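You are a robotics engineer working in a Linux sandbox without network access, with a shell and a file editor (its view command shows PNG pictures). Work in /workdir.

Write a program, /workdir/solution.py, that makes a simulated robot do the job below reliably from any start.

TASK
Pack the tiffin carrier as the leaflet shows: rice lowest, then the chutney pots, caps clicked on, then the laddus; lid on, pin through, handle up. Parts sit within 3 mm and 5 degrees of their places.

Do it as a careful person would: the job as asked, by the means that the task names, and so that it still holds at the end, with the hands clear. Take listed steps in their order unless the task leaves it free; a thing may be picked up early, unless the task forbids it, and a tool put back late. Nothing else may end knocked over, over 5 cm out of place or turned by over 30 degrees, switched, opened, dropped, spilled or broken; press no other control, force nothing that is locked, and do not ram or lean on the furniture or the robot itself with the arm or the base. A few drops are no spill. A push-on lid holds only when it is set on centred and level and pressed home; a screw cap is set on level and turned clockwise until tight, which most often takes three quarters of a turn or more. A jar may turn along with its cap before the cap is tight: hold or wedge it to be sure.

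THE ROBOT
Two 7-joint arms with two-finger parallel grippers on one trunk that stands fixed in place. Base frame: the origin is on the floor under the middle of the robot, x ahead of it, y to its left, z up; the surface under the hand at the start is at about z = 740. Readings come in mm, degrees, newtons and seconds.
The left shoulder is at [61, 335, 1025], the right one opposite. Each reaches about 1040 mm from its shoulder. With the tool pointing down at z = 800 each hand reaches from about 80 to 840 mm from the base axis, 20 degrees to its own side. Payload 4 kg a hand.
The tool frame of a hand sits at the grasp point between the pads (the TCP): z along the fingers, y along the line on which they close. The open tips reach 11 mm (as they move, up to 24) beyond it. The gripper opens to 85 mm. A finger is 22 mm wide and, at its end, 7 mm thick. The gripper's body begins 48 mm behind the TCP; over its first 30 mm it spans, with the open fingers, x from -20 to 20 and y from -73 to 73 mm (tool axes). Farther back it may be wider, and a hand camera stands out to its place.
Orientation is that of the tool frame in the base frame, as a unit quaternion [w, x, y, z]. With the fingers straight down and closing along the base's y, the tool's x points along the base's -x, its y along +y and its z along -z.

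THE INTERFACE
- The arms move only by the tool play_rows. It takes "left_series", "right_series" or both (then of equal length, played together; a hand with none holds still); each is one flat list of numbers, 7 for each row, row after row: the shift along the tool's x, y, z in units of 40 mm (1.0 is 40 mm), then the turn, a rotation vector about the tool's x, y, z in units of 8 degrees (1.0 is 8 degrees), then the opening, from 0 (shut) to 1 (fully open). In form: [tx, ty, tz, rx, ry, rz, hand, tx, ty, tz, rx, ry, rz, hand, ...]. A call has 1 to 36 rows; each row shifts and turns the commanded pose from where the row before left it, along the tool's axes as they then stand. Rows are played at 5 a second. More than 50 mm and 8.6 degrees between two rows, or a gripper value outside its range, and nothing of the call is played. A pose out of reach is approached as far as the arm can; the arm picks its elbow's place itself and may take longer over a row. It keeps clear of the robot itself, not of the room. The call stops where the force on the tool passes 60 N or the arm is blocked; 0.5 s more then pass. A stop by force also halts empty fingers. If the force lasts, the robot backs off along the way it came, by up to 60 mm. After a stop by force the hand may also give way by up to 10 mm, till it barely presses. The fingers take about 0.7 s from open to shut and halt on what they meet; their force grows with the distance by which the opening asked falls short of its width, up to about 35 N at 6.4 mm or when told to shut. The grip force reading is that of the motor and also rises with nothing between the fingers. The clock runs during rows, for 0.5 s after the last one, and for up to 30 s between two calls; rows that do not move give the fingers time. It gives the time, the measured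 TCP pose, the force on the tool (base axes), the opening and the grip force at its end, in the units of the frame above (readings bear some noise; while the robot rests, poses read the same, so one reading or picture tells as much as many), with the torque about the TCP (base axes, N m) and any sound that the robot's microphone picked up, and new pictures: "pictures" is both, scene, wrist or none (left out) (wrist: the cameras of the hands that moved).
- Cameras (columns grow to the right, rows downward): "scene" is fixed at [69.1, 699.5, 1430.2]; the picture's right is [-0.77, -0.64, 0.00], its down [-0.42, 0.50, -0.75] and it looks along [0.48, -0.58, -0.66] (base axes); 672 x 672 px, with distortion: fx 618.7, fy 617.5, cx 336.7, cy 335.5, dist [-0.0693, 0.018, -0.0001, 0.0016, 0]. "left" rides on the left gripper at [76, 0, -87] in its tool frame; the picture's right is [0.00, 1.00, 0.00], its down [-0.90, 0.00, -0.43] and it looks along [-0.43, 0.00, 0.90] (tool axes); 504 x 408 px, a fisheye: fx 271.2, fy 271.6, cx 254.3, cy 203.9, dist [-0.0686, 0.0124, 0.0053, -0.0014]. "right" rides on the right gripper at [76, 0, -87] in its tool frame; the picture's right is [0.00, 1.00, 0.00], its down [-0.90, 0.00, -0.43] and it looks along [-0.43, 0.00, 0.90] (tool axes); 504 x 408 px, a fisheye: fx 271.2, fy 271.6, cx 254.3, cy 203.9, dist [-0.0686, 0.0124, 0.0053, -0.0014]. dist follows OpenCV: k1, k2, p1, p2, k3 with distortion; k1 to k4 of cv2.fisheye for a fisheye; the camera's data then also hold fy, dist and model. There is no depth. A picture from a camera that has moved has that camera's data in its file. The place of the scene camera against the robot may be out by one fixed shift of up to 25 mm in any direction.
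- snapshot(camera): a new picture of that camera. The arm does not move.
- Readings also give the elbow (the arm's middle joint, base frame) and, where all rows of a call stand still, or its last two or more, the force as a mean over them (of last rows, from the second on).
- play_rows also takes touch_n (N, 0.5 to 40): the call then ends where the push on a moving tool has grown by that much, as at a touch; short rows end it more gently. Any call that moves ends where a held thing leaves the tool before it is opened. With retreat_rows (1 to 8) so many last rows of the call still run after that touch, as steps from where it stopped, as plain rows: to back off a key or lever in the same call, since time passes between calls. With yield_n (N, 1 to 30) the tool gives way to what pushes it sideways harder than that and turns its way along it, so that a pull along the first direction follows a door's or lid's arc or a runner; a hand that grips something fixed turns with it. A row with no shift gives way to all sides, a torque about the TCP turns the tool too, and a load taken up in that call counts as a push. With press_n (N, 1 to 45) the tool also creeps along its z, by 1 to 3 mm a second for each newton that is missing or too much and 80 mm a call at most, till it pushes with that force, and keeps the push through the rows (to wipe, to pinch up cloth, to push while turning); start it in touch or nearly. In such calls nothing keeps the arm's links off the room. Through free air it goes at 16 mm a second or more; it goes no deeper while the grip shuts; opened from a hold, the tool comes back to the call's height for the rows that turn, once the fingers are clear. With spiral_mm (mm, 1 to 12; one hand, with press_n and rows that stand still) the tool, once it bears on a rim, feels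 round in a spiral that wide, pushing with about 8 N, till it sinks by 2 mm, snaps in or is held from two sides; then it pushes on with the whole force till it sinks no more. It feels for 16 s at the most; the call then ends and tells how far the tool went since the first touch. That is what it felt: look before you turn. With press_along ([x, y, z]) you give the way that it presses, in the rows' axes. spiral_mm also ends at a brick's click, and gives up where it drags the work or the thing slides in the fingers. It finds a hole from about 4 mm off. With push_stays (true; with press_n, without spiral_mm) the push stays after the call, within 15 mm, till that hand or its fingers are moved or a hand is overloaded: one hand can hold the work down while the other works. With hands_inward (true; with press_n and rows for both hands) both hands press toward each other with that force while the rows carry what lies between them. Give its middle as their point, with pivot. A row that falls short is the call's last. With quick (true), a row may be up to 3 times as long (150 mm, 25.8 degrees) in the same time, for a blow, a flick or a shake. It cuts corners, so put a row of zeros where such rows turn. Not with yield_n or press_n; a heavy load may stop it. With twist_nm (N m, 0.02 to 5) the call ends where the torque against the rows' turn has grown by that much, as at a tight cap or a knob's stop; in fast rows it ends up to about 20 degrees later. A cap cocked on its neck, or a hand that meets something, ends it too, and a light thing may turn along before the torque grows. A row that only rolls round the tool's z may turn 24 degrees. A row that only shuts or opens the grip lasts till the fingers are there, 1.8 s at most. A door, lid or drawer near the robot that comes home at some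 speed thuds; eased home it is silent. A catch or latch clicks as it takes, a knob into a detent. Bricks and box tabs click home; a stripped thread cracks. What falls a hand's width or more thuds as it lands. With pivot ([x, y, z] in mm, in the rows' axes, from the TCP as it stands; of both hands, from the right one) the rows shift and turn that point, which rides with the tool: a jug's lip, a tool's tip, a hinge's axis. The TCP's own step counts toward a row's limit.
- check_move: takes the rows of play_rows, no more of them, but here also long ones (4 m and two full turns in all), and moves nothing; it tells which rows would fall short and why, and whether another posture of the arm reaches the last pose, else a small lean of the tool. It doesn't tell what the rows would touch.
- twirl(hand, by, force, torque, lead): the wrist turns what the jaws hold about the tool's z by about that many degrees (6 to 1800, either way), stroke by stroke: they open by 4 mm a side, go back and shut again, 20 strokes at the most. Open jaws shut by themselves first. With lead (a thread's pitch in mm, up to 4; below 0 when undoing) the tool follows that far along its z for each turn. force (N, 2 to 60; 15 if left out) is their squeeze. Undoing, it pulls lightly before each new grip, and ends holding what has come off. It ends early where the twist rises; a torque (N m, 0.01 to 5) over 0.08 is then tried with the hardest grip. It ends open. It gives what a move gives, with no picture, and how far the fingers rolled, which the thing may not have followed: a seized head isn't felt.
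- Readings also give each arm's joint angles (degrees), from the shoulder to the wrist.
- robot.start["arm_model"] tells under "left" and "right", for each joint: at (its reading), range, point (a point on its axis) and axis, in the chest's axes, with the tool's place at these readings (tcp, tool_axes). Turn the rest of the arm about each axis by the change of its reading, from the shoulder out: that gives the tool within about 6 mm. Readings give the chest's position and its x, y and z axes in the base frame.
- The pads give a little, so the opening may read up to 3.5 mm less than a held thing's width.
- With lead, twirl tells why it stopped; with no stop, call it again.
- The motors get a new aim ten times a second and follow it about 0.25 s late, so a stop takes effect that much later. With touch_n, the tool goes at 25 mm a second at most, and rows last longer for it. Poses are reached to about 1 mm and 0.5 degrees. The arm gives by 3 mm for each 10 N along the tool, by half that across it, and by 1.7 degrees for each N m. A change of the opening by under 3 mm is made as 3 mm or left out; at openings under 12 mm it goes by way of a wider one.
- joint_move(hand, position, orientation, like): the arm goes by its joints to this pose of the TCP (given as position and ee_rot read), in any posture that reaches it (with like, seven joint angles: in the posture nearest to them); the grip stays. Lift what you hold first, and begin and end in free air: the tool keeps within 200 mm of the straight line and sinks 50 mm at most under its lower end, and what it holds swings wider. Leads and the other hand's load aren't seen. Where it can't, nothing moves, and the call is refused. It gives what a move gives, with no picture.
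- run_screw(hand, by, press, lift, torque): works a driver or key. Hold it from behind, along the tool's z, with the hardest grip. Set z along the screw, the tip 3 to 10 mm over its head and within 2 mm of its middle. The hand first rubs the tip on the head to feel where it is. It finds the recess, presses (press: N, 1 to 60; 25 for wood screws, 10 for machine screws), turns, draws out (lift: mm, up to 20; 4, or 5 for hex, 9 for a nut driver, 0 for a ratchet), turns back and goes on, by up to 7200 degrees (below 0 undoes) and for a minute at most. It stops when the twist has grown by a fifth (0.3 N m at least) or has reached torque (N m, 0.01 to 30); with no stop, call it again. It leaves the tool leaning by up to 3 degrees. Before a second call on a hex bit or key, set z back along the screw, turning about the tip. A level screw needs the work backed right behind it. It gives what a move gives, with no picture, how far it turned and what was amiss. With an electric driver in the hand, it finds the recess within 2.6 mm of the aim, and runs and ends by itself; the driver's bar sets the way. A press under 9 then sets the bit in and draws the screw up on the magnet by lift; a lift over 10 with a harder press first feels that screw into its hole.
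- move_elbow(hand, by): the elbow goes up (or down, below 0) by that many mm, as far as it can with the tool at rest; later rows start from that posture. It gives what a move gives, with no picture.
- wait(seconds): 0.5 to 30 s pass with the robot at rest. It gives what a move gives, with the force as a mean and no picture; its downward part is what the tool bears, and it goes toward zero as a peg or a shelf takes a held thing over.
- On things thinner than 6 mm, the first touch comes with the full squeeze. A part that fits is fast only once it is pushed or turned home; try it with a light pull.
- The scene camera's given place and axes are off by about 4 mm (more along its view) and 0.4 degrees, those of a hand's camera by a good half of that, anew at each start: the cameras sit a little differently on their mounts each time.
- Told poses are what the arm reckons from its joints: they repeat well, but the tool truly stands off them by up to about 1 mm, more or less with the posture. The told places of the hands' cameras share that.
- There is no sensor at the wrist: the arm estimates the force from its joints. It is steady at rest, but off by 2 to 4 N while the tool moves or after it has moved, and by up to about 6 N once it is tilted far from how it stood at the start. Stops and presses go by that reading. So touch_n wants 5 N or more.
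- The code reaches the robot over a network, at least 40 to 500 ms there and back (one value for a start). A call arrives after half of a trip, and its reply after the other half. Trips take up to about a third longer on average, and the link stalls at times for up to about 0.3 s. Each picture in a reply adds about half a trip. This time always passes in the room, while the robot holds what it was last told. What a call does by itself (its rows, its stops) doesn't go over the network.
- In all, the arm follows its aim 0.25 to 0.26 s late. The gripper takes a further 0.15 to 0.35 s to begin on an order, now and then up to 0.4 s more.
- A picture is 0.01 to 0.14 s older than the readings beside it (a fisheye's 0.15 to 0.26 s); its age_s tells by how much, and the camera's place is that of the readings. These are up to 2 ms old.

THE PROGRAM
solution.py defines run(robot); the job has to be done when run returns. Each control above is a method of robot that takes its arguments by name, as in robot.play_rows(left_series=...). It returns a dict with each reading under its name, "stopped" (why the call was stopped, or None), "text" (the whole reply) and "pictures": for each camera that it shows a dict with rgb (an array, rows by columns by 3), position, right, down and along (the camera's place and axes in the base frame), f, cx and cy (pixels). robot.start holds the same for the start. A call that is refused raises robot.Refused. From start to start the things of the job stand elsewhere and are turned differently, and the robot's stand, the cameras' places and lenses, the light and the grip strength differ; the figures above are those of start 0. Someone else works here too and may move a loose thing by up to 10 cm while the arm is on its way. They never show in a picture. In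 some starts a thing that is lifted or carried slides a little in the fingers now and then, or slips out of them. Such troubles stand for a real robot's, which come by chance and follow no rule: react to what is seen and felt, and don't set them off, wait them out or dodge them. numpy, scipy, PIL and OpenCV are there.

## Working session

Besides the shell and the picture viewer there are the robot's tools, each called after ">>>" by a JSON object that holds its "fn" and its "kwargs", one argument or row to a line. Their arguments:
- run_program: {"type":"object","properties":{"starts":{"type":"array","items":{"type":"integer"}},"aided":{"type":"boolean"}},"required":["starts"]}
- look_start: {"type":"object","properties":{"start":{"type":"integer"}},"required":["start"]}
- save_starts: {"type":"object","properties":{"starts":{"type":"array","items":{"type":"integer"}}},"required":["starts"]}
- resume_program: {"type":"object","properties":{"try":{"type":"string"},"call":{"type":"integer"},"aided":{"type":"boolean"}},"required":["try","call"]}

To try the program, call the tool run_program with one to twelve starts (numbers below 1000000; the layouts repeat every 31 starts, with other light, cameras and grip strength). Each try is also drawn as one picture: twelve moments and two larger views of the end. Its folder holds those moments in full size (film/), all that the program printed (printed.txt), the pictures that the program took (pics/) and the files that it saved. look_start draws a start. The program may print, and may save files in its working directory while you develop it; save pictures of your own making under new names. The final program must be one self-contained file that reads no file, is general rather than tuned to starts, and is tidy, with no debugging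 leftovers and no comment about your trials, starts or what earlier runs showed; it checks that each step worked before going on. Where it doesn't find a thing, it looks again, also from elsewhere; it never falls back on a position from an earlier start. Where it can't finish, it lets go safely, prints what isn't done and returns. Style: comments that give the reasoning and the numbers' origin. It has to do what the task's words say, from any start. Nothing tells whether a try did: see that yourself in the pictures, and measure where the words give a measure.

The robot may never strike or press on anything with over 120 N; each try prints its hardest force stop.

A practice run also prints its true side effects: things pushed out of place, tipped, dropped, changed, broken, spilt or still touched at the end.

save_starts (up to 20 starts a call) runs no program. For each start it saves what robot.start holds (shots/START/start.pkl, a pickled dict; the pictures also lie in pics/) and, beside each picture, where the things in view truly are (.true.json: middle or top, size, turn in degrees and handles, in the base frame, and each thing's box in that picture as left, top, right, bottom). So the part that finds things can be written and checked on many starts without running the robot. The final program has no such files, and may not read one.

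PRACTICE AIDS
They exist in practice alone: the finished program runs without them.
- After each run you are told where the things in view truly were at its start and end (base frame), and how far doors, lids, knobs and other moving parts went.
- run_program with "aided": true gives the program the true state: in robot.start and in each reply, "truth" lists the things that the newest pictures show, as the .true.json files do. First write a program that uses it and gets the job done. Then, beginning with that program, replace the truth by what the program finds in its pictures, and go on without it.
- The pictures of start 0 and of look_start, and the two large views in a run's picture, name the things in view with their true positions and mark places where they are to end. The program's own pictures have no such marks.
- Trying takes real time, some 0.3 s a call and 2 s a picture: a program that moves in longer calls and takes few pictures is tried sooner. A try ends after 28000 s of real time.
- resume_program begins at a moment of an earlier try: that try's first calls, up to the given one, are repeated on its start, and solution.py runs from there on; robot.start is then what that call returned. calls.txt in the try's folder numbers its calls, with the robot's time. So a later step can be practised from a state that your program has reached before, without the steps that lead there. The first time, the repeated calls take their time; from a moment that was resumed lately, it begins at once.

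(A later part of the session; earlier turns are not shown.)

```bash
free -m; df -h /workdir | tail -1; nproc; du -sh /workdir/runs; ls /workdir/runs | tail -5; ls /workdir/runs/027*; wc -l /workdir/dev/s?.py /workdir/dev/dbg.py
```

```text
               total        used        free      shared  buff/cache   available
Mem:            3984         366        3038          13         809        3617
Swap:              0           0           0
/dev/vda        252G  5.2G   76G   7% /
2
3.6G	/workdir/runs
027_start26
027_start30
027_start4
027_start8
027_start9
/workdir/runs/027_start0:
calls.txt
dev.txt
film
film.png
log.txt
pics
printed.txt
solution.py
v006.pkl
v008.pkl
v010.pkl
v012.pkl
v014.pkl
v017.pkl
v021.pkl
v023.pkl
v025.pkl
v027.pkl
v029.pkl
v032.pkl
v036.pkl
v040.pkl
v044.pkl
v048.pkl
v053.pkl
v055.pkl
v057.pkl
v059.pkl
v062.pkl
v066.pkl
v074.pkl
v087.pkl
v089.pkl
v091.pkl
v093.pkl
v095.pkl
v101.pkl
v103.pkl
v105.pkl
v107.pkl
v109.pkl
v112.pkl
v116.pkl
v118.pkl
v120.pkl
v122.pkl
v124.pkl
v127.pkl
v131.pkl
v133.pkl
v135.pkl
v137.pkl
v141.pkl
v144.pkl
v151.pkl
v162.pkl
v165.pkl
v167.pkl
v169.pkl
v171.pkl
v175.pkl
v178.pkl
v186.pkl
v188.pkl
v190.pkl
v192.pkl
v197.pkl
v199.pkl
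v201.pkl
v203.pkl
v205.pkl
v208.pkl
v212.pkl
v214.pkl
v216.pkl
v218.pkl
v220.pkl
v223.pkl
v227.pkl
v229.pkl
v231.pkl
v233.pkl
v236.pkl
v240.pkl
v246.pkl
v248.pkl
v250.pkl
v252.pkl
v256.pkl
v259.pkl
v266.pkl
v269.pkl
v271.pkl
v273.pkl
v275.pkl
v279.pkl
v282.pkl
v289.pkl
v293.pkl
v295.pkl
v297.pkl
v299.pkl
v303.pkl
v306.pkl
v322.pkl
v326.pkl
v328.pkl
v330.pkl
v332.pkl
v335.pkl
v338.pkl
v353.pkl
v356.pkl
v358.pkl
v360.pkl
v362.pkl
v366.pkl
v369.pkl
v373.pkl
v377.pkl
v385.pkl
v387.pkl
v389.pkl
v391.pkl
v393.pkl
v396.pkl
v400.pkl
v402.pkl
v404.pkl
v406.pkl
v408.pkl
v411.pkl
v415.pkl
v417.pkl
v419.pkl
v421.pkl
v424.pkl
v427.pkl
v442.pkl
v453.pkl
v457.pkl
v459.pkl
v461.pkl
v463.pkl
v467.pkl
v470.pkl
v477.pkl
v488.pkl
v492.pkl
v494.pkl
v496.pkl
v500.pkl
v503.pkl
v508.pkl
v510.pkl
v512.pkl
v514.pkl
v516.pkl
v519.pkl
v523.pkl
v525.pkl
v527.pkl
v529.pkl
v531.pkl
v534.pkl
v538.pkl
v540.pkl
v542.pkl
v544.pkl
v546.pkl
v549.pkl
v553.pkl
v555.pkl
v557.pkl
v559.pkl
v561.pkl
v564.pkl
v568.pkl
v570.pkl
v573.pkl
v575.pkl
v577.pkl
v580.pkl
v584.pkl
v586.pkl
v589.pkl
v591.pkl
v593.pkl
v596.pkl
v600.pkl
v602.pkl
v604.pkl
v606.pkl
v608.pkl
v611.pkl
v615.pkl
v617.pkl
v619.pkl
v621.pkl
v623.pkl
v626.pkl
v630.pkl
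v632.pkl
v634.pkl
v636.pkl
v638.pkl
v641.pkl
v645.pkl
v647.pkl
v649.pkl
v651.pkl
v653.pkl
v656.pkl
v660.pkl
v662.pkl
v665.pkl
v667.pkl
v669.pkl
v672.pkl
v676.pkl
v678.pkl
v681.pkl
v683.pkl
v685.pkl
v688.pkl

/workdir/runs/027_start10:
dev.txt
log.txt
pics
printed.txt
solution.py
v006.pkl
v008.pkl
v010.pkl
v012.pkl
v014.pkl
v017.pkl
v021.pkl
v023.pkl
v025.pkl
v027.pkl
v029.pkl
v032.pkl
v035.pkl
v037.pkl
v040.pkl
v043.pkl
v047.pkl
v049.pkl
v051.pkl
v053.pkl
v055.pkl
v057.pkl
v059.pkl
v063.pkl
v068.pkl
v074.pkl
v076.pkl
v078.pkl
v080.pkl
v083.pkl
v085.pkl
v091.pkl
v093.pkl
v095.pkl
v097.pkl
v099.pkl
v103.pkl
v107.pkl
v114.pkl
v117.pkl
v119.pkl
v121.pkl
v123.pkl
v127.pkl
v130.pkl
v137.pkl
v139.pkl
v141.pkl
v143.pkl
v145.pkl
v148.pkl
v151.pkl
v158.pkl
v160.pkl
v162.pkl
v164.pkl
v166.pkl
v169.pkl
v173.pkl
v180.pkl
v182.pkl
v184.pkl
v186.pkl
v189.pkl
v192.pkl
v199.pkl
v201.pkl
v203.pkl
v205.pkl
v207.pkl
v211.pkl
v214.pkl
v221.pkl
v224.pkl
v226.pkl
v228.pkl
v230.pkl
v233.pkl
v236.pkl
v252.pkl
v263.pkl
v265.pkl
v267.pkl
v269.pkl
v271.pkl
v274.pkl
v277.pkl

/workdir/runs/027_start13:
dev.txt
log.txt
pics
printed.txt
solution.py
v006.pkl
v008.pkl
v010.pkl
v012.pkl
v014.pkl
v017.pkl
v021.pkl
v023.pkl
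v025.pkl
v027.pkl
v029.pkl
v032.pkl

/workdir/runs/027_start15:
dev.txt
log.txt
pics
printed.txt
solution.py
v006.pkl
v008.pkl
v010.pkl
v012.pkl
v014.pkl
v017.pkl
v021.pkl
v023.pkl
v025.pkl
v027.pkl
v029.pkl
v032.pkl

/workdir/runs/027_start18:
calls.txt
dev.txt
film
film.png
log.txt
pics
printed.txt
solution.py
v006.pkl
v008.pkl
v010.pkl
v012.pkl
v014.pkl
v017.pkl
v021.pkl
v023.pkl
v025.pkl
v027.pkl
v029.pkl
v032.pkl

/workdir/runs/027_start22:
dev.txt
log.txt
pics
printed.txt
solution.py
v006.pkl
v008.pkl
v010.pkl
v012.pkl
v014.pkl
v017.pkl
v021.pkl
v023.pkl
v025.pkl
v027.pkl
v029.pkl
v032.pkl

/workdir/runs/027_start25:
dev.txt
log.txt
pics
printed.txt
solution.py
v006.pkl
v008.pkl
v010.pkl
v012.pkl
v014.pkl
v017.pkl
v021.pkl
v023.pkl
v025.pkl
v027.pkl
v029.pkl
v032.pkl
v035.pkl
v037.pkl
v040.pkl
v043.pkl
v047.pkl
v049.pkl
v051.pkl
v054.pkl
v056.pkl
v058.pkl
v060.pkl
v063.pkl
v068.pkl
v074.pkl
v076.pkl
v078.pkl
v080.pkl
v083.pkl
v085.pkl
v091.pkl
v093.pkl
v095.pkl
v097.pkl
v099.pkl
v102.pkl
v106.pkl
v113.pkl
v115.pkl
v117.pkl
v119.pkl
v121.pkl
v124.pkl
v127.pkl
v134.pkl
v136.pkl
v138.pkl
v140.pkl
v142.pkl
v145.pkl
v148.pkl
v155.pkl
v158.pkl
v160.pkl
v162.pkl
v164.pkl
v167.pkl
v170.pkl
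v177.pkl
v179.pkl
v181.pkl
v183.pkl
v185.pkl
v188.pkl
v191.pkl
v198.pkl
v201.pkl
v203.pkl
v205.pkl
v207.pkl
v210.pkl
v213.pkl
v227.pkl
v229.pkl
v231.pkl
v233.pkl
v235.pkl
v238.pkl
v241.pkl
v256.pkl
v267.pkl
v269.pkl
v271.pkl
v273.pkl
v275.pkl
v278.pkl
v281.pkl

/workdir/runs/027_start26:
dev.txt
log.txt
pics
printed.txt
solution.py
v006.pkl
v008.pkl
v010.pkl
v012.pkl
v014.pkl
v017.pkl
v021.pkl
v023.pkl
v025.pkl
v027.pkl
v029.pkl
v032.pkl
v036.pkl
v039.pkl
v043.pkl
v047.pkl
v051.pkl
v053.pkl
v055.pkl
v057.pkl
v061.pkl
v063.pkl
v069.pkl
v072.pkl
v074.pkl
v076.pkl
v078.pkl
v084.pkl
v086.pkl
v088.pkl
v090.pkl
v092.pkl
v095.pkl
v099.pkl
v101.pkl
v103.pkl
v105.pkl
v107.pkl
v110.pkl
v115.pkl
v117.pkl
v119.pkl
v121.pkl
v124.pkl
v128.pkl
v135.pkl
v147.pkl
v149.pkl
v151.pkl
v153.pkl
v155.pkl
v158.pkl
v161.pkl
v168.pkl
v170.pkl
v172.pkl
v174.pkl
v176.pkl
v179.pkl
v182.pkl
v189.pkl
v191.pkl
v193.pkl
v195.pkl
v197.pkl
v201.pkl
v204.pkl
v211.pkl
v214.pkl
v216.pkl
v218.pkl
v220.pkl
v223.pkl
v226.pkl
v230.pkl
v238.pkl
v240.pkl
v242.pkl
v244.pkl
v246.pkl
v249.pkl
v253.pkl
v255.pkl
v257.pkl
v259.pkl
v261.pkl
v264.pkl
v268.pkl
v270.pkl
v272.pkl
v277.pkl
v279.pkl
v281.pkl
v283.pkl
v285.pkl
v288.pkl
v292.pkl
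v294.pkl
v296.pkl
v298.pkl
v300.pkl
v303.pkl

/workdir/runs/027_start30:
calls.txt
dev.txt
film
film.png
log.txt
pics
printed.txt
solution.py
v006.pkl
v008.pkl
v010.pkl
v012.pkl
v014.pkl
v017.pkl
v021.pkl
v023.pkl
v025.pkl
v027.pkl
v029.pkl
v032.pkl
v036.pkl
v040.pkl
v044.pkl
v048.pkl
v053.pkl
v055.pkl
v057.pkl
v059.pkl
v062.pkl
v064.pkl
v071.pkl
v076.pkl
v078.pkl
v080.pkl
v082.pkl
v085.pkl
v089.pkl
v096.pkl
v100.pkl
v102.pkl
v104.pkl
v106.pkl
v110.pkl
v113.pkl
v120.pkl
v122.pkl
v124.pkl
v126.pkl
v128.pkl
v132.pkl
v135.pkl
v143.pkl
v148.pkl
v150.pkl
v152.pkl
v154.pkl
v157.pkl
v160.pkl
v167.pkl
v171.pkl
v173.pkl
v175.pkl
v177.pkl
v181.pkl
v184.pkl
v191.pkl
v193.pkl
v195.pkl
v197.pkl
v199.pkl
v202.pkl
v205.pkl
v221.pkl
v225.pkl
v227.pkl
v229.pkl
v231.pkl
v234.pkl
v237.pkl
v253.pkl
v256.pkl
v258.pkl
v260.pkl
v262.pkl
v265.pkl
v268.pkl
v285.pkl
v296.pkl
v300.pkl
v302.pkl
v304.pkl
v306.pkl
v309.pkl
v312.pkl
v319.pkl
v323.pkl
v325.pkl
v327.pkl
v331.pkl
v335.pkl
v338.pkl
v344.pkl
v347.pkl
v349.pkl
v351.pkl
v353.pkl
v357.pkl
v360.pkl
v366.pkl
v369.pkl
v371.pkl
v373.pkl
v375.pkl
v379.pkl
v382.pkl
v388.pkl
v390.pkl
v392.pkl
v394.pkl
v396.pkl
v400.pkl
v403.pkl
v409.pkl
v413.pkl
v415.pkl
v417.pkl
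v419.pkl
v422.pkl
v425.pkl
v432.pkl
v436.pkl
v438.pkl
v440.pkl
v442.pkl
v444.pkl
v447.pkl
v451.pkl
v453.pkl
v455.pkl
v457.pkl
v459.pkl
v462.pkl
v466.pkl
v468.pkl
v470.pkl
v472.pkl
v474.pkl
v477.pkl
v481.pkl
v483.pkl
v485.pkl
v487.pkl
v489.pkl
v492.pkl
v496.pkl
v498.pkl
v500.pkl
v502.pkl
v504.pkl
v507.pkl
v511.pkl
v513.pkl
v515.pkl
v517.pkl
v519.pkl
v522.pkl
v526.pkl
v528.pkl
v530.pkl
v532.pkl
v535.pkl
v540.pkl
v546.pkl
v548.pkl
v550.pkl
v552.pkl
v554.pkl
v557.pkl
v560.pkl
v562.pkl
v564.pkl
v566.pkl
v568.pkl
v570.pkl
v575.pkl
v577.pkl
v586.pkl

/workdir/runs/027_start4:
calls.txt
dev.txt
film
film.png
log.txt
pics
printed.txt
solution.py
v006.pkl
v008.pkl
v010.pkl
v012.pkl
v014.pkl
v017.pkl
v021.pkl
v023.pkl
v025.pkl
v027.pkl
v029.pkl
v032.pkl

/workdir/runs/027_start8:
calls.txt
dev.txt
film
film.png
log.txt
pics
printed.txt
solution.py
v006.pkl
v008.pkl
v010.pkl
v012.pkl
v014.pkl
v017.pkl
v021.pkl
v023.pkl
v025.pkl
v027.pkl
v029.pkl
v032.pkl
v035.pkl
v038.pkl
v042.pkl
v046.pkl
v051.pkl
v055.pkl
v057.pkl
v059.pkl
v061.pkl
v063.pkl
v066.pkl
v070.pkl
v072.pkl
v074.pkl
v076.pkl
v078.pkl
v081.pkl
v086.pkl
v088.pkl
v090.pkl
v092.pkl
v095.pkl
v097.pkl
v103.pkl
v108.pkl
v110.pkl
v112.pkl
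v114.pkl
v117.pkl
v121.pkl
v128.pkl
v132.pkl
v134.pkl
v136.pkl
v138.pkl
v142.pkl
v145.pkl
v152.pkl
v154.pkl
v156.pkl
v158.pkl
v160.pkl
v163.pkl
v166.pkl
v173.pkl
v177.pkl
v179.pkl
v181.pkl
v183.pkl
v186.pkl
v189.pkl
v196.pkl
v198.pkl
v200.pkl
v202.pkl
v204.pkl
v208.pkl
v211.pkl
v218.pkl
v220.pkl
v222.pkl
v224.pkl
v226.pkl
v230.pkl
v233.pkl
v248.pkl
v259.pkl
v261.pkl
v263.pkl
v265.pkl
v267.pkl
v270.pkl
v273.pkl
v288.pkl
v292.pkl
v294.pkl
v296.pkl
v298.pkl
v302.pkl
v305.pkl
v320.pkl
v334.pkl
v338.pkl
v340.pkl
v342.pkl
v344.pkl
v347.pkl
v350.pkl
v357.pkl
v361.pkl
v363.pkl
v365.pkl
v367.pkl
v373.pkl
v375.pkl
v377.pkl
v379.pkl
v381.pkl
v384.pkl
v388.pkl
v390.pkl
v392.pkl
v394.pkl
v396.pkl
v399.pkl
v403.pkl
v405.pkl
v407.pkl
v409.pkl
v413.pkl
v416.pkl
v422.pkl
v432.pkl
v435.pkl
v437.pkl
v439.pkl
v441.pkl
v445.pkl
v448.pkl
v454.pkl
v457.pkl
v459.pkl
v461.pkl
v463.pkl
v466.pkl
v469.pkl
v475.pkl
v485.pkl
v495.pkl
v499.pkl
v501.pkl
v503.pkl
v505.pkl
v509.pkl
v513.pkl
v518.pkl
v520.pkl
v522.pkl
v526.pkl
v530.pkl
v533.pkl
v540.pkl
v554.pkl
v556.pkl
v558.pkl
v560.pkl
v562.pkl
v566.pkl
v569.pkl
v576.pkl
v580.pkl
v583.pkl
v585.pkl
v587.pkl
v589.pkl
v592.pkl
v595.pkl
v597.pkl
v599.pkl
v601.pkl
v603.pkl
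v605.pkl
v610.pkl
v621.pkl
v623.pkl
v632.pkl

/workdir/runs/027_start9:
dev.txt
log.txt
pics
printed.txt
solution.py
v006.pkl
v008.pkl
v010.pkl
v012.pkl
v014.pkl
v017.pkl
v021.pkl
v023.pkl
v025.pkl
v027.pkl
v029.pkl
v032.pkl
v036.pkl
v039.pkl
v043.pkl
v047.pkl
v051.pkl
v053.pkl
v055.pkl
v057.pkl
v060.pkl
v062.pkl
v068.pkl
v073.pkl
v075.pkl
v077.pkl
v079.pkl
v083.pkl
v087.pkl
v094.pkl
v098.pkl
v100.pkl
v102.pkl
v104.pkl
v108.pkl
v111.pkl
v118.pkl
v120.pkl
v122.pkl
v124.pkl
v126.pkl
v129.pkl
v132.pkl
v139.pkl
v142.pkl
v144.pkl
v146.pkl
v148.pkl
v151.pkl
v155.pkl
v163.pkl
v165.pkl
v167.pkl
v169.pkl
v172.pkl
v175.pkl
v182.pkl
v185.pkl
v187.pkl
v189.pkl
v191.pkl
v194.pkl
v197.pkl
v204.pkl
v208.pkl
v210.pkl
v212.pkl
v214.pkl
v218.pkl
v221.pkl
v236.pkl
v240.pkl
v242.pkl
v244.pkl
v246.pkl
v249.pkl
v252.pkl
v266.pkl
v271.pkl
v273.pkl
v275.pkl
v277.pkl
v280.pkl
v283.pkl
  206 /workdir/dev/s1.py
  219 /workdir/dev/s2.py
  266 /workdir/dev/s3.py
  301 /workdir/dev/s4.py
  271 /workdir/dev/s5.py
  536 /workdir/dev/s6.py
   98 /workdir/dev/dbg.py
 1897 total
```

```bash
cd /workdir/runs; for s in 4 18 13 15 22; do echo == $s; tail -c 400 027_start$s/printed.txt; tail -n 3 027_start$s/dev.txt | cut -c1-200; done; echo; cut -c1-190 027_start0/dev.txt | grep -v "^ *fit\|load error" | tail -75
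```

```text
== 4
#4 put_down  t=15
#4 survey  t=15
== 18
#4 put_down  t=16
#4 survey  t=16
== 13
#4 put_down  t=12
#4 survey  t=12
== 15
#4 put_down  t=21
#4 survey  t=21
== 22
#4 put_down  t=20
#4 survey  t=20

#369   look load e[-0.3  0.6  6.6] tilt3 w52.8 slid7.0
#369 TROUBLE ['run', 'step', 'h', 'pack'] h131 the cap has slid in the fingers
#370 put_down  t=1040
#370 leave cap t=1040
#373   look load e[-0.4  0.7 -0.5] tilt3 w52.8 slid0.8
#377   look load e[-0.  -0.2 -0.1] tilt4 w52.8 slid0.8
#379   set_down [ 0.1 -0.1  1.1] 
#381 survey  t=1071
#413 take cap right [ 546.9 -458.4] lean15  t=1162 real=1951
#415   fit cap h280 s0.68 d[ 1.  -0.3  0. ] e[ 0.9 -0.6  0.5] 
#417   fit cap h84 s0.71 d[-0.4  1.1  0. ] e[0.6 0.5 0.5] 
#421   close w52.8 f34.5 off[0.1 0.  0.4]
#422 pack cap t=1183
#424   look load e[ 0.5  1.3 -2.9] tilt1 w52.0 slid3.7
#424   fit frame h280 s0.40 d[ 0.6 -0.   0. ] e[1.2 0.5 0.5]/0.1d 
#424   fit white pot h280 s0.36 d[-0.6 -0.8  0. ] e[ 0.6 -0.5  0. ] 
#427   look load e[ 0.2  1.  -2.5] tilt2 w52.0 slid3.7
#430   set_down [ 0.4 -0.1 -1. ] 
#432 TEXT ['heard: snap']
#438   set_down [ 0.2 -0.4 -2.2] 
#442   fit frame h280 s0.37 d[-0.5 -0.7  0. ] e[-0.3 -0.2  0.5]/-0.5d 
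#442   overview cam[ -0.3   2.9 387.7] yaw-90 lean20
#442   fit cap h280 s0.55 d[ 1.4 -3.   0. ] e[ 0.9 -2.1 -0.5] 
#442   inspect 7 seen[2.5 0.8] TRUE cap off[ 0.8 -0.2] foot0.0 tilt0
#442   fit cap h280 s0.70 d[0.4 0.  0. ] e[-0.1 -0.7 -0.5] 
#442   inspect 5 seen[-0.9 -0.1] TRUE cap off[-1.2  0.6] foot0.0 tilt0
#442   fit cap h280 s0.50 d[-0.8  0.4  0. ] e[-0.6  0.8 -0.5] 
#442   inspect 6 seen[-0.8  0.1] TRUE cap off[-0.6 -0. ] foot0.0 tilt0
#442   fit cap h280 s0.56 d[ 0.  -1.2  0. ] e[ 1.  -2.6 -0.5] 
#442   inspect 7 seen[2.9 0.7] TRUE cap off[ 0.8 -0.2] foot0.0 tilt0
#442 nudge cap t=1227
#449   set_down [ 0.3 -0.2 -1.4] 
#453   fit frame h280 s0.37 d[-0.4  0.3  0. ] e[-0.7  0.1  0.5]/-0.4d 
#453   overview cam[ -0.7   2.9 387.7] yaw-90 lean20
#453   fit cap h280 s0.67 d[0.8 0.4 0. ] e[-0.3 -0.3 -0.5] 
#453   inspect 5 seen[-0.9  0. ] TRUE cap off[-1.2  0.6] foot0.0 tilt0
#453   fit cap h280 s0.50 d[0.  0.2 0. ] e[-0.5 -0.2 -0.5] 
#453   inspect 6 seen[-0.3  0.5] TRUE cap off[-1.5  0.4] foot0.0 tilt0
#453   fit cap h280 s0.54 d[-2.   2.6  0. ] e[-0.2 -0.8 -0.5] 
#453   inspect 7 seen[-0.9  0.2] TRUE cap off[-1.4 -0.4] foot0.0 tilt0
#455 take tier left [649.5 405.3] lean15  t=1268 real=2050
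#457   fit tier h280 s0.41 d[ 0.5 -0.1  0. ] e[0.  0.2 0.5] 
#459   fit tier h114 s0.38 d[-0.7  0.8  0. ] e[-0.7  1.   0.5] 
#463   close w4.0 f31.5 off[ 0.   0.  -0.6]
#464 pack tier t=1287
#467   look load e[ 0.8 -2.  -0.7] tilt1 w4.0 slid0.0
#467   fit frame h281 s0.32 d[0.7 0.3 0. ] e[0.1 0.4 0.5]/-0.4d 
#470   look load e[-0.1 -0.9 -0.2] tilt1 w4.0 slid0.0
#473   set_down [-0.2 -0.2  0.6] 
#477   fit frame h280 s0.37 d[-0.9  0.2  0. ] e[-0.8  0.7  0.5]/-0.2d 
#477   overview cam[  0.7  -2.  386.3] yaw-91 lean20
#477   fit tier h280 s0.40 d[0.2 1.6 0. ] e[-0.3  0.4  0.1] 
#477   inspect 8 seen[-1.4  1. ] TRUE tier off[-1.9  0.7] foot0.4 tilt0
#477   fit tier h280 s0.40 d[0. 0. 0.] e[-0.3  0.4  0.1] 
#477   inspect 8 seen[-1.4  1. ] TRUE tier off[-1.9  0.7] foot0.4 tilt0
#477 nudge tier t=1318
#484   set_down [-0.5 -0.1  1.1] 
#488   fit frame h281 s0.37 d[0.1 0.1 0. ] e[-0.7  0.8  0.5]/-0.3d 
#488   overview cam[  0.2  -2.6 387.1] yaw-90 lean20
#488   fit tier h281 s0.40 d[-1. -2.  0.] e[-0.2  0.5  0.1] 
#488   inspect 8 seen[ 0.1 -0.6] TRUE tier off[-0.4 -0.9] foot0.4 tilt0
#490 take laddu right [ 575.  -358.6] lean20  t=1360 real=2126
#492   fit laddu h280 s0.65 d[ 1.1 -0.3  0. ] e[ 1.1 -1.9  0. ] 
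#494   fit laddu h94 s0.65 d[-0.3  1.1  0. ] e[ 0.7 -0.8  0. ] 
#500   close w39.2 f6.8 off[0.4 0.  0.1]
#501 pack laddu t=1383
#503 TROUBLE ['h', 'pack', 'sight_frame', 'h'] h280 the laddu has left the hand
#503 put_down  t=1387
#504 TEXT ['heard: thud']
#504 survey  t=1389
#596 TROUBLE ['run', 'run', 'run', 'h'] h300 not found: laddu
#596 put_down  t=1627
#596 survey  t=1627
#688 TROUBLE ['run', 'run', 'run', 'h'] h300 not found: laddu
#688 put_down  t=1868
```

```bash
cd /workdir/dev; cat s1.py s2.py
```

```text
"""Packs the tiffin carrier in the leaflet's order.

Lengths are in mm, angles in degrees. "Frame axes" have their origin on the
table under the middle of the carrier's frame, x through the two uprights and
y towards the side on which the handle lies folded.
"""
from collections import Counter, namedtuple
from contextlib import suppress
from functools import cached_property, lru_cache, partial
from itertools import combinations, product

import cv2
import numpy as np
from scipy.optimize import least_squares
from scipy.spatial.distance import cdist
from scipy.spatial.transform import Rotation

TABLE = 740.0
X, Y, Z = np.eye(3)


class Trouble(Exception):
    """A step could not be done."""


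class Slip(Trouble):
    """A held thing has left the fingers."""


class OutOfReach(Trouble):
    """The arm has gone as far as it can, which is short of its goal."""


# ---------------------------------------------------------------- geometry

def unit(v):
    v = np.asarray(v, float)
    return v / (np.linalg.norm(v, axis=-1, keepdims=True) + 1e-12)


def turn(axis, degrees):
    return cv2.Rodrigues(np.radians(degrees) * np.asarray(axis, float))[0]


def turn_vector(matrix):
    return np.degrees(Rotation.from_matrix(matrix).as_rotvec())


def angle_between(a, b):
    return float(np.degrees(np.arccos(np.clip(np.dot(a, b), -1, 1))))


def heading(v):
    return float(np.degrees(np.arctan2(v[1], v[0])))


def polar(radius, degrees, z=0.0):
    a = np.radians(degrees)
    return np.stack(np.broadcast_arrays(radius * np.cos(a), radius * np.sin(a), z), -1).astype(float)


def wrap(degrees):
    return (degrees + 180.0) % 360.0 - 180.0


def flat(v):
    return np.asarray(v, float) * (1, 1, 0)


def apart(a, b):
    """Distance as seen from above."""
    return float(np.hypot(a[0] - b[0], a[1] - b[1]))


def at_height(p, z):
    return np.array([p[0], p[1], z], float)


class Pose:
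    """A place p and axes R (columns)."""

    def __init__(self, p, R=np.eye(3)):
        self.p, self.R = np.array(p, float), np.array(R, float)

    @property
    def yaw(self):
        return heading(self.R[:, 0])

    def out(self, local):
        return np.asarray(local, float) @ self.R.T + self.p

    def into(self, points):
        return (np.asarray(points, float) - self.p) @ self.R

    def __matmul__(self, other):
        return Pose(self.out(other.p), self.R @ other.R)

    def inverse(self):
        return Pose(-self.p @ self.R, self.R.T)

    def moved(self, shift):
        return Pose(self.p + shift, self.R)

    def lifted_to(self, z):
        return Pose(at_height(self.p, z), self.R)


def difference(a, b):
    """How far two poses differ, in mm or degrees, whichever is more."""
    return max(np.linalg.norm(a.p - b.p), np.linalg.norm(turn_vector(a.R.T @ b.R)))


def standing(p, yaw=0.0):
    return Pose(p, turn(Z, yaw))


DOWN = np.diag([-1.0, 1.0, -1.0])  # the tool pointing down, its camera on the -x side


def pointing_down(yaw, lean=0.0):
    """Tool axes with the camera on the side opposite to `yaw`.

    A positive lean tips the fingers about their closing line towards `yaw`,
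    so the pads stay upright and the wrist goes over to the camera's side.
    """
    return turn(Z, yaw) @ turn(Y, -lean) @ DOWN


def yaw_and_tilt(R):
    """Splits tool axes into turn(Z, yaw) @ turn(tilt) @ DOWN, with a level tilt vector."""
    tilt = unit((R[1, 2], -R[0, 2], 0)) * angle_between(R[:, 2], -Z)
    yaw = heading(-(turn(tilt, -1) @ R)[:, 0])
    return yaw, turn(Z, -yaw) @ tilt


# ------------------------------------------------------------ hand's shape

def tip_reach(width):
    """How far the finger tips stand beyond the TCP: 11 mm open, 24 mm shut.

    Each finger swings on a 57 mm link, which is upright at an opening of 10 mm.
    """
    return -32.6 + np.sqrt(57.15 ** 2 - (width / 2 - 5.1) ** 2)


def tips_at(point, R, width):
    """The tool's pose that has the middle of the finger tips at the point."""
    return Pose(point - R[:, 2] * tip_reach(width), R)


@lru_cache(None)
def hand_blocks(width):
    """The hand as blocks in tool axes, each its middle and three half edges.

    The sizes were measured in pictures of one hand taken by the other.
    """
    w, tip = width / 2, tip_reach(width)
    boxes = [((0, w + 3.5, tip - 18.75), (11, 3.5, 18.75)),  # pad
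             ((0, w + 9.5, tip - 21), (8, 2.5, 17)),         # its backing
             ((0, 0, -62), (19, 32, 14)),                    # palm
             ((0, 0, -86), (19, 42, 14)),
             ((-44, 0, -103), (12, 17, 19)),                 # block opposite the camera
             ((83, 0, -99), (18, 16, 17)),                   # camera
             ((56, 0, -153), (20, 46, 13))]                  # housing above it
    blocks = [np.vstack([middle, np.diag(half)]) for middle, half in boxes]
    joint, knuckle = np.array([0, w + 7.6, tip - 43.7]), np.array([0, w + 26, tip - 51])
    crank = np.array([0, np.interp(width, (0, 17, 47, 85), (52.5, 56, 61, 64.5)),
                      np.interp(width, (0, 17, 47, 85), (-61, -65, -74, -86))])
    for a, b, half in (((0, 12.7, -80), joint, 19.5), (joint, knuckle, 13.5), (knuckle, crank, 13.5)):
        along = unit(b - a)  # the finger's links are 13 mm thick
        blocks.append(np.array([(a + b) / 2, half * X, (b - a) / 2 + 4 * along, 6.5 * np.cross(X, along)]))
    return blocks + [b * (1, -1, 1) for b in blocks if b[0, 1] > 0]


@lru_cache(None)
def hand_balls(width):
    """The hand as rows of x, y, z and a radius: its blocks' surfaces, and the wrist."""
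    balls = [(0, 0, -z, 39) for z in range(135, 290, 25)]
    for block in hand_blocks(width):
        steps = [np.linspace(-1, 1, 2 + int(np.linalg.norm(half) / 6)) for half in block[1:]]
        balls += [(*(block[0] + np.dot(s, block[1:])), 0) for s in product(*steps) if np.abs(s).max() == 1]
    return np.array(balls)


def placed(pose, balls):
    return np.column_stack([pose.out(balls[:, :3]), balls[:, 3]])


def clearance(balls, obstacles):
    """The least gap, up to 20, between balls and obstacles.

    An obstacle is made of upright posts: rows of x, y, the top's height and a radius.
    """
    least, low = 20.0, balls[:, 2] - balls[:, 3]
    for posts in obstacles:
        middle = posts[:, :2].mean(0)
        extent = (np.linalg.norm(posts[:, :2] - middle, axis=1) + posts[:, 3]).max() + least
        near = balls[(low < posts[:, 2].max() + least)
                     & (np.linalg.norm(balls[:, :2] - middle, axis=1) - balls[:, 3] < extent)]
        if len(near):
            side, over = cdist(near[:, :2], posts[:, :2]) - posts[:, 3], near[:, 2:3] - posts[:, 2]
            gaps = np.where((side > 0) & (over > 0), np.sqrt(side * side + over * over), np.maximum(side, over))
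            least = min(least, (gaps - near[:, 3:]).min())
    return float(least)


# -------------------------------------------------------------------- arms

UPPER_ARM, FOREARM, WRIST_TO_TCP = 420.8, 314.3, 309.2  # from the arm model's joint points
ROW_MM, ROW_DEGREES, FULL_OPENING = 40.0, 8.0, 85.0     # units of play_rows
CRUISE = TABLE + 280  # here a held tier, 53 mm under the TCP, passes 20 mm over the frame


class Arm:
    """One arm, moved along straight legs with its elbow up."""

    def __init__(self, rig, name):
        self.rig, self.name = rig, name
        self.side = 1 if name == "left" else -1
        chest = np.array(rig.reading["chest position"], float)
        first, second = rig.reading["arm_model"][name]["point"][:2]
        self.shoulder = chest + at_height(first, second[2])
        self.opening = FULL_OPENING  # as commanded
        self.cruise = CRUISE         # the height at which it crosses the table
        self.pivot = np.zeros(3)     # the point, in tool axes, that keeps to straight lines
        self.mount, self.mount_error = None, np.zeros(6)
        self.parking = self.station(40 * self.side, 400, 1130, -90 * self.side)

    def read(self, what):
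        return self.rig.reading[f"{self.name}_{what}"]

    @property
    def pose(self):
        w, x, y, z = self.read("ee_rot")
        return Pose(self.read("position"), Rotation.from_quat([x, y, z, w]).as_matrix())

    @property
    def width(self):
        return float(self.read("grip_width"))

    def station(self, bearing, far, z, roll=0.0, lean=0.0):
        """A pose as seen from the shoulder; at a roll of 0 the camera is on the far side."""
        return Pose(at_height(self.shoulder + polar(far, bearing), z), pointing_down(bearing + 180 + roll, lean))

    def posture(self, pose):
        """The elbow-up posture for a pose."""
        to_wrist = pose.p - WRIST_TO_TCP * pose.R[:, 2] - self.shoulder
        far = np.linalg.norm(to_wrist)
        d = min(max(far, 150), UPPER_ARM + FOREARM - 1)
        pitch = np.arccos(to_wrist[2] / far) - np.arccos((UPPER_ARM ** 2 + d * d - FOREARM ** 2) / (2 * UPPER_ARM * d))
        upper = unit(flat(to_wrist)) * np.sin(pitch) + Z * np.cos(pitch)
        fore = unit(to_wrist * d / far - UPPER_ARM * upper)
        return dict(far=far, bearing=heading(to_wrist), pitch=np.degrees(pitch), fore=fore,
                    elbow=angle_between(upper, fore), wrist=angle_between(fore, pose.R[:, 2]),
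                    roll=-heading(fore @ pose.R))

    def reach(self, pose):
        """Margin, roughly in degrees, to a straight elbow and to the end of joint 6."""
        q = self.posture(pose)
        return min((722 - q["far"]) / 2, 110 - q["wrist"])

    def ease(self, pose):
        """Margin to all limits of the arm; a pose can be used from 0 up."""
        q = self.posture(pose)
        return min(self.reach(pose), (q["far"] - 300) / 2, q["wrist"] - 18,
                   156 - abs(q["roll"]), 80 - abs(self.side * q["bearing"] - 20))

    def drawn_in(self, pose):
        """The pose, drawn towards the shoulder as far as the arm's reach asks."""
        inward = unit(flat(self.shoulder - pose.p))
        for _ in range(12):
            margin = self.reach(pose)
            if margin > -0.2:
                break
            pose = pose.moved(inward * (0.5 - 2.2 * margin))
        return pose

    def balls(self, pose, width):
        """Hand, wrist joint and forearm at a pose, for `clearance`."""
        wrist = pose.p - WRIST_TO_TCP * pose.R[:, 2]
        forearm = wrist - np.outer((0, 50, 100, 150), self.posture(pose)["fore"])
        return np.vstack([placed(pose, hand_balls(round(width))), np.column_stack([forearm, np.full(4, 55)])])

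    def wound(self, pose):
        """The pose's yaw and tilt, the yaw counted so that joint 7 needn't cross its stop.

        The stop lies where the camera points back along the forearm.
        """
        q, (yaw, tilt) = self.posture(pose), yaw_and_tilt(pose.R)
        near = q["bearing"] + 180 - q["roll"]
        return np.array([near + wrap(yaw - near), *tilt])

    def legs(self, stops, step):
        """Poses through the stops, one for a row, with a gentle start and end of each leg.

        The tilt turns along with the yaw, which keeps a load level.
        """
        poses = []
        for a, b in zip(stops, stops[1:]):
            first, change = self.wound(a), self.wound(b) - self.wound(a)
            if abs(wrap(change[0])) < 10:
                change[0] = wrap(change[0])
            start, way = a.out(self.pivot), b.out(self.pivot) - a.out(self.pivot)
            count = int(np.ceil(max(np.linalg.norm(way) / step, np.linalg.norm(change) / 7.5, 1e-6)))
            for share in np.cumsum([0.5] + [1.0] * (count - 1) + [0.5]) / count:
                yaw, *tilt = first + share * change
                R = turn(Z, yaw) @ turn(tilt, 1) @ DOWN
                poses.append(Pose(start + share * way - R @ self.pivot, R))
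        return poses

    def ascent(self, pose, slant=False, top=0.0):
        """Poses from this one up to a height, upright or slanting with the tool, drawn in to stay in reach."""
        back = slant * flat(pose.R[:, 2]) / pose.R[2, 2]
        rise = max((top or self.cruise) - pose.p[2], 0)
        heights = [h for h in (5, 15, *range(35, 300, 25)) if h < rise - 4] + [rise]
        return [pose] + [self.drawn_in(pose.moved(h * Z + max(h - 15, 0) * back)) for h in heights]

    def crossing(self, start, goal):
        return [self.drawn_in(p) for p in self.legs([start, goal], 36)[:-1]] + [goal]

    def play(self, poses, opening=None, still=0, **options):
        """Plays the poses, one a row. Returns whether that ended at a touch.

        Rows are counted from the measured pose, which takes out the arm's sag.
        """
        if opening is not None:
            self.opening = float(np.clip(opening, 0, FULL_OPENING))
        poses = list(poses)
        poses += [poses[-1] if poses else self.pose] * still
        while poses:
            here, series = self.pose, []
            while poses and len(series) < 36 * 7:
                step = here.inverse() @ poses[0]
                row = np.concatenate([step.p / ROW_MM, turn_vector(step.R) / ROW_DEGREES])
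                length = max(np.linalg.norm(row[:3]) / 1.2, np.linalg.norm(row[3:]) / 1.05)
                if length > 1:  # more than a row may take
                    row /= np.ceil(length)
                    here = here @ Pose(row[:3] * ROW_MM, turn(row[3:], ROW_DEGREES))
                else:
                    here = poses.pop(0)
                series += [*map(float, row), self.opening / FULL_OPENING]
            reply = self.rig.call("play_rows", **{f"{self.name}_series": series}, **options)
            if reply["stopped"] and "touch_n" in options and "as was asked" in reply["stopped"]:
                return True
            if reply["stopped"]:
                kind = Slip if "left the tool" in reply["stopped"] else Trouble
                raise kind(f"the {self.name} arm was {reply['stopped'].split(';')[0]}")
            if "out of reach" in reply["text"] and difference(self.pose, here) > 3:
                raise OutOfReach(f"the {self.name} arm can't reach its goal")
        return False

    def move(self, *stops, step=40.0, **options):
        return self.play(self.legs([self.pose, *stops], step), **options)

    def feel(self, goal, step):
        """Moves until something is met, and returns whether it was.

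        The force reading wanders by up to 4 N, so a touch must come twice at one place.
        """
        last = None
        while self.move(goal, step=step, touch_n=6, still=2):
            if last is not None and np.linalg.norm(self.pose.p - last) < 2:
                return True
            last = self.pose.p
        return False

    def travel(self, *stops, top=0.0, **options):
        """Rises, crosses to the first stop and goes on through the others.

        Two still rows end it, as a picture is up to 0.26 s older than its readings.
        """
        up = self.ascent(self.pose, top=top)
        self.play(up[1:] + self.crossing(up[-1], stops[0]) + list(stops[1:]), still=2, **options)
        # The arm spreads each roll over its joints, which swings the elbow aside; joint 3 shows how far.
        _, pitch, swing = self.read("joint angles")[:3]
        if abs(swing) > 25 and pitch > 10:
            self.rig.call("move_elbow", hand=self.name, by=150)

    def grip(self, opening):
        """Sets the opening. A thing that is lost as the fingers close still lies between them, so they go on."""
        for _ in range(3):
            with suppress(Slip):
                self.play([], opening, still=3)
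                break

    def park(self):
        """Rises from any posture and goes by the joints into the elbow-up one, beside the work."""
        up = self.ascent(self.pose, top=self.cruise + 40)
        near = at_height(self.shoulder + 400 * unit(flat(up[-1].p - self.shoulder)), 1110)
        with suppress(OutOfReach):  # in another posture the arm reaches less far, but it still rises
            self.play(up[1:] + self.legs([up[-1], Pose(near, pointing_down(yaw_and_tilt(up[-1].R)[0]))], 40))
        q = self.posture(self.parking)
        like = [-self.side * q["bearing"], q["pitch"], 0, q["elbow"], 0, q["wrist"], self.side * q["roll"]]
        x, y, z, w = Rotation.from_matrix(self.parking.R).as_quat()
        self.rig.call("joint_move", hand=self.name, position=[float(v) for v in self.parking.p],
                      orientation=[float(v) for v in (w, x, y, z)], like=[float(v) for v in like])

    def viewpoint(self, point, R, z=0.0):
        """The pose that has the camera above the point, as far as the arm reaches."""
        return self.drawn_in(Pose(at_height(point - R @ self.mount, z or self.cruise), R))

    def look(self):
        picture = self.rig.call("snapshot", camera=self.name)["pictures"][self.name]
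        if self.mount is None:
            self.mount = self.pose.into(picture["position"])
        return View(picture, self.pose, self.width, self.mount, self.mount_error)


class Rig:
    """The robot and its latest readings."""

    def __init__(self, robot):
        self.robot, self.reading = robot, dict(robot.start)
        self.left, self.right = Arm(self, "left"), Arm(self, "right")
        self.arms = (self.right, self.left)

    def call(self, control, **arguments):
        try:
            reply = getattr(self.robot, control)(**arguments)
        except self.robot.Refused as refusal:
            raise Trouble(f"{control} was refused: {refusal}") from None
        self.reading.update(reply)
        return reply
```

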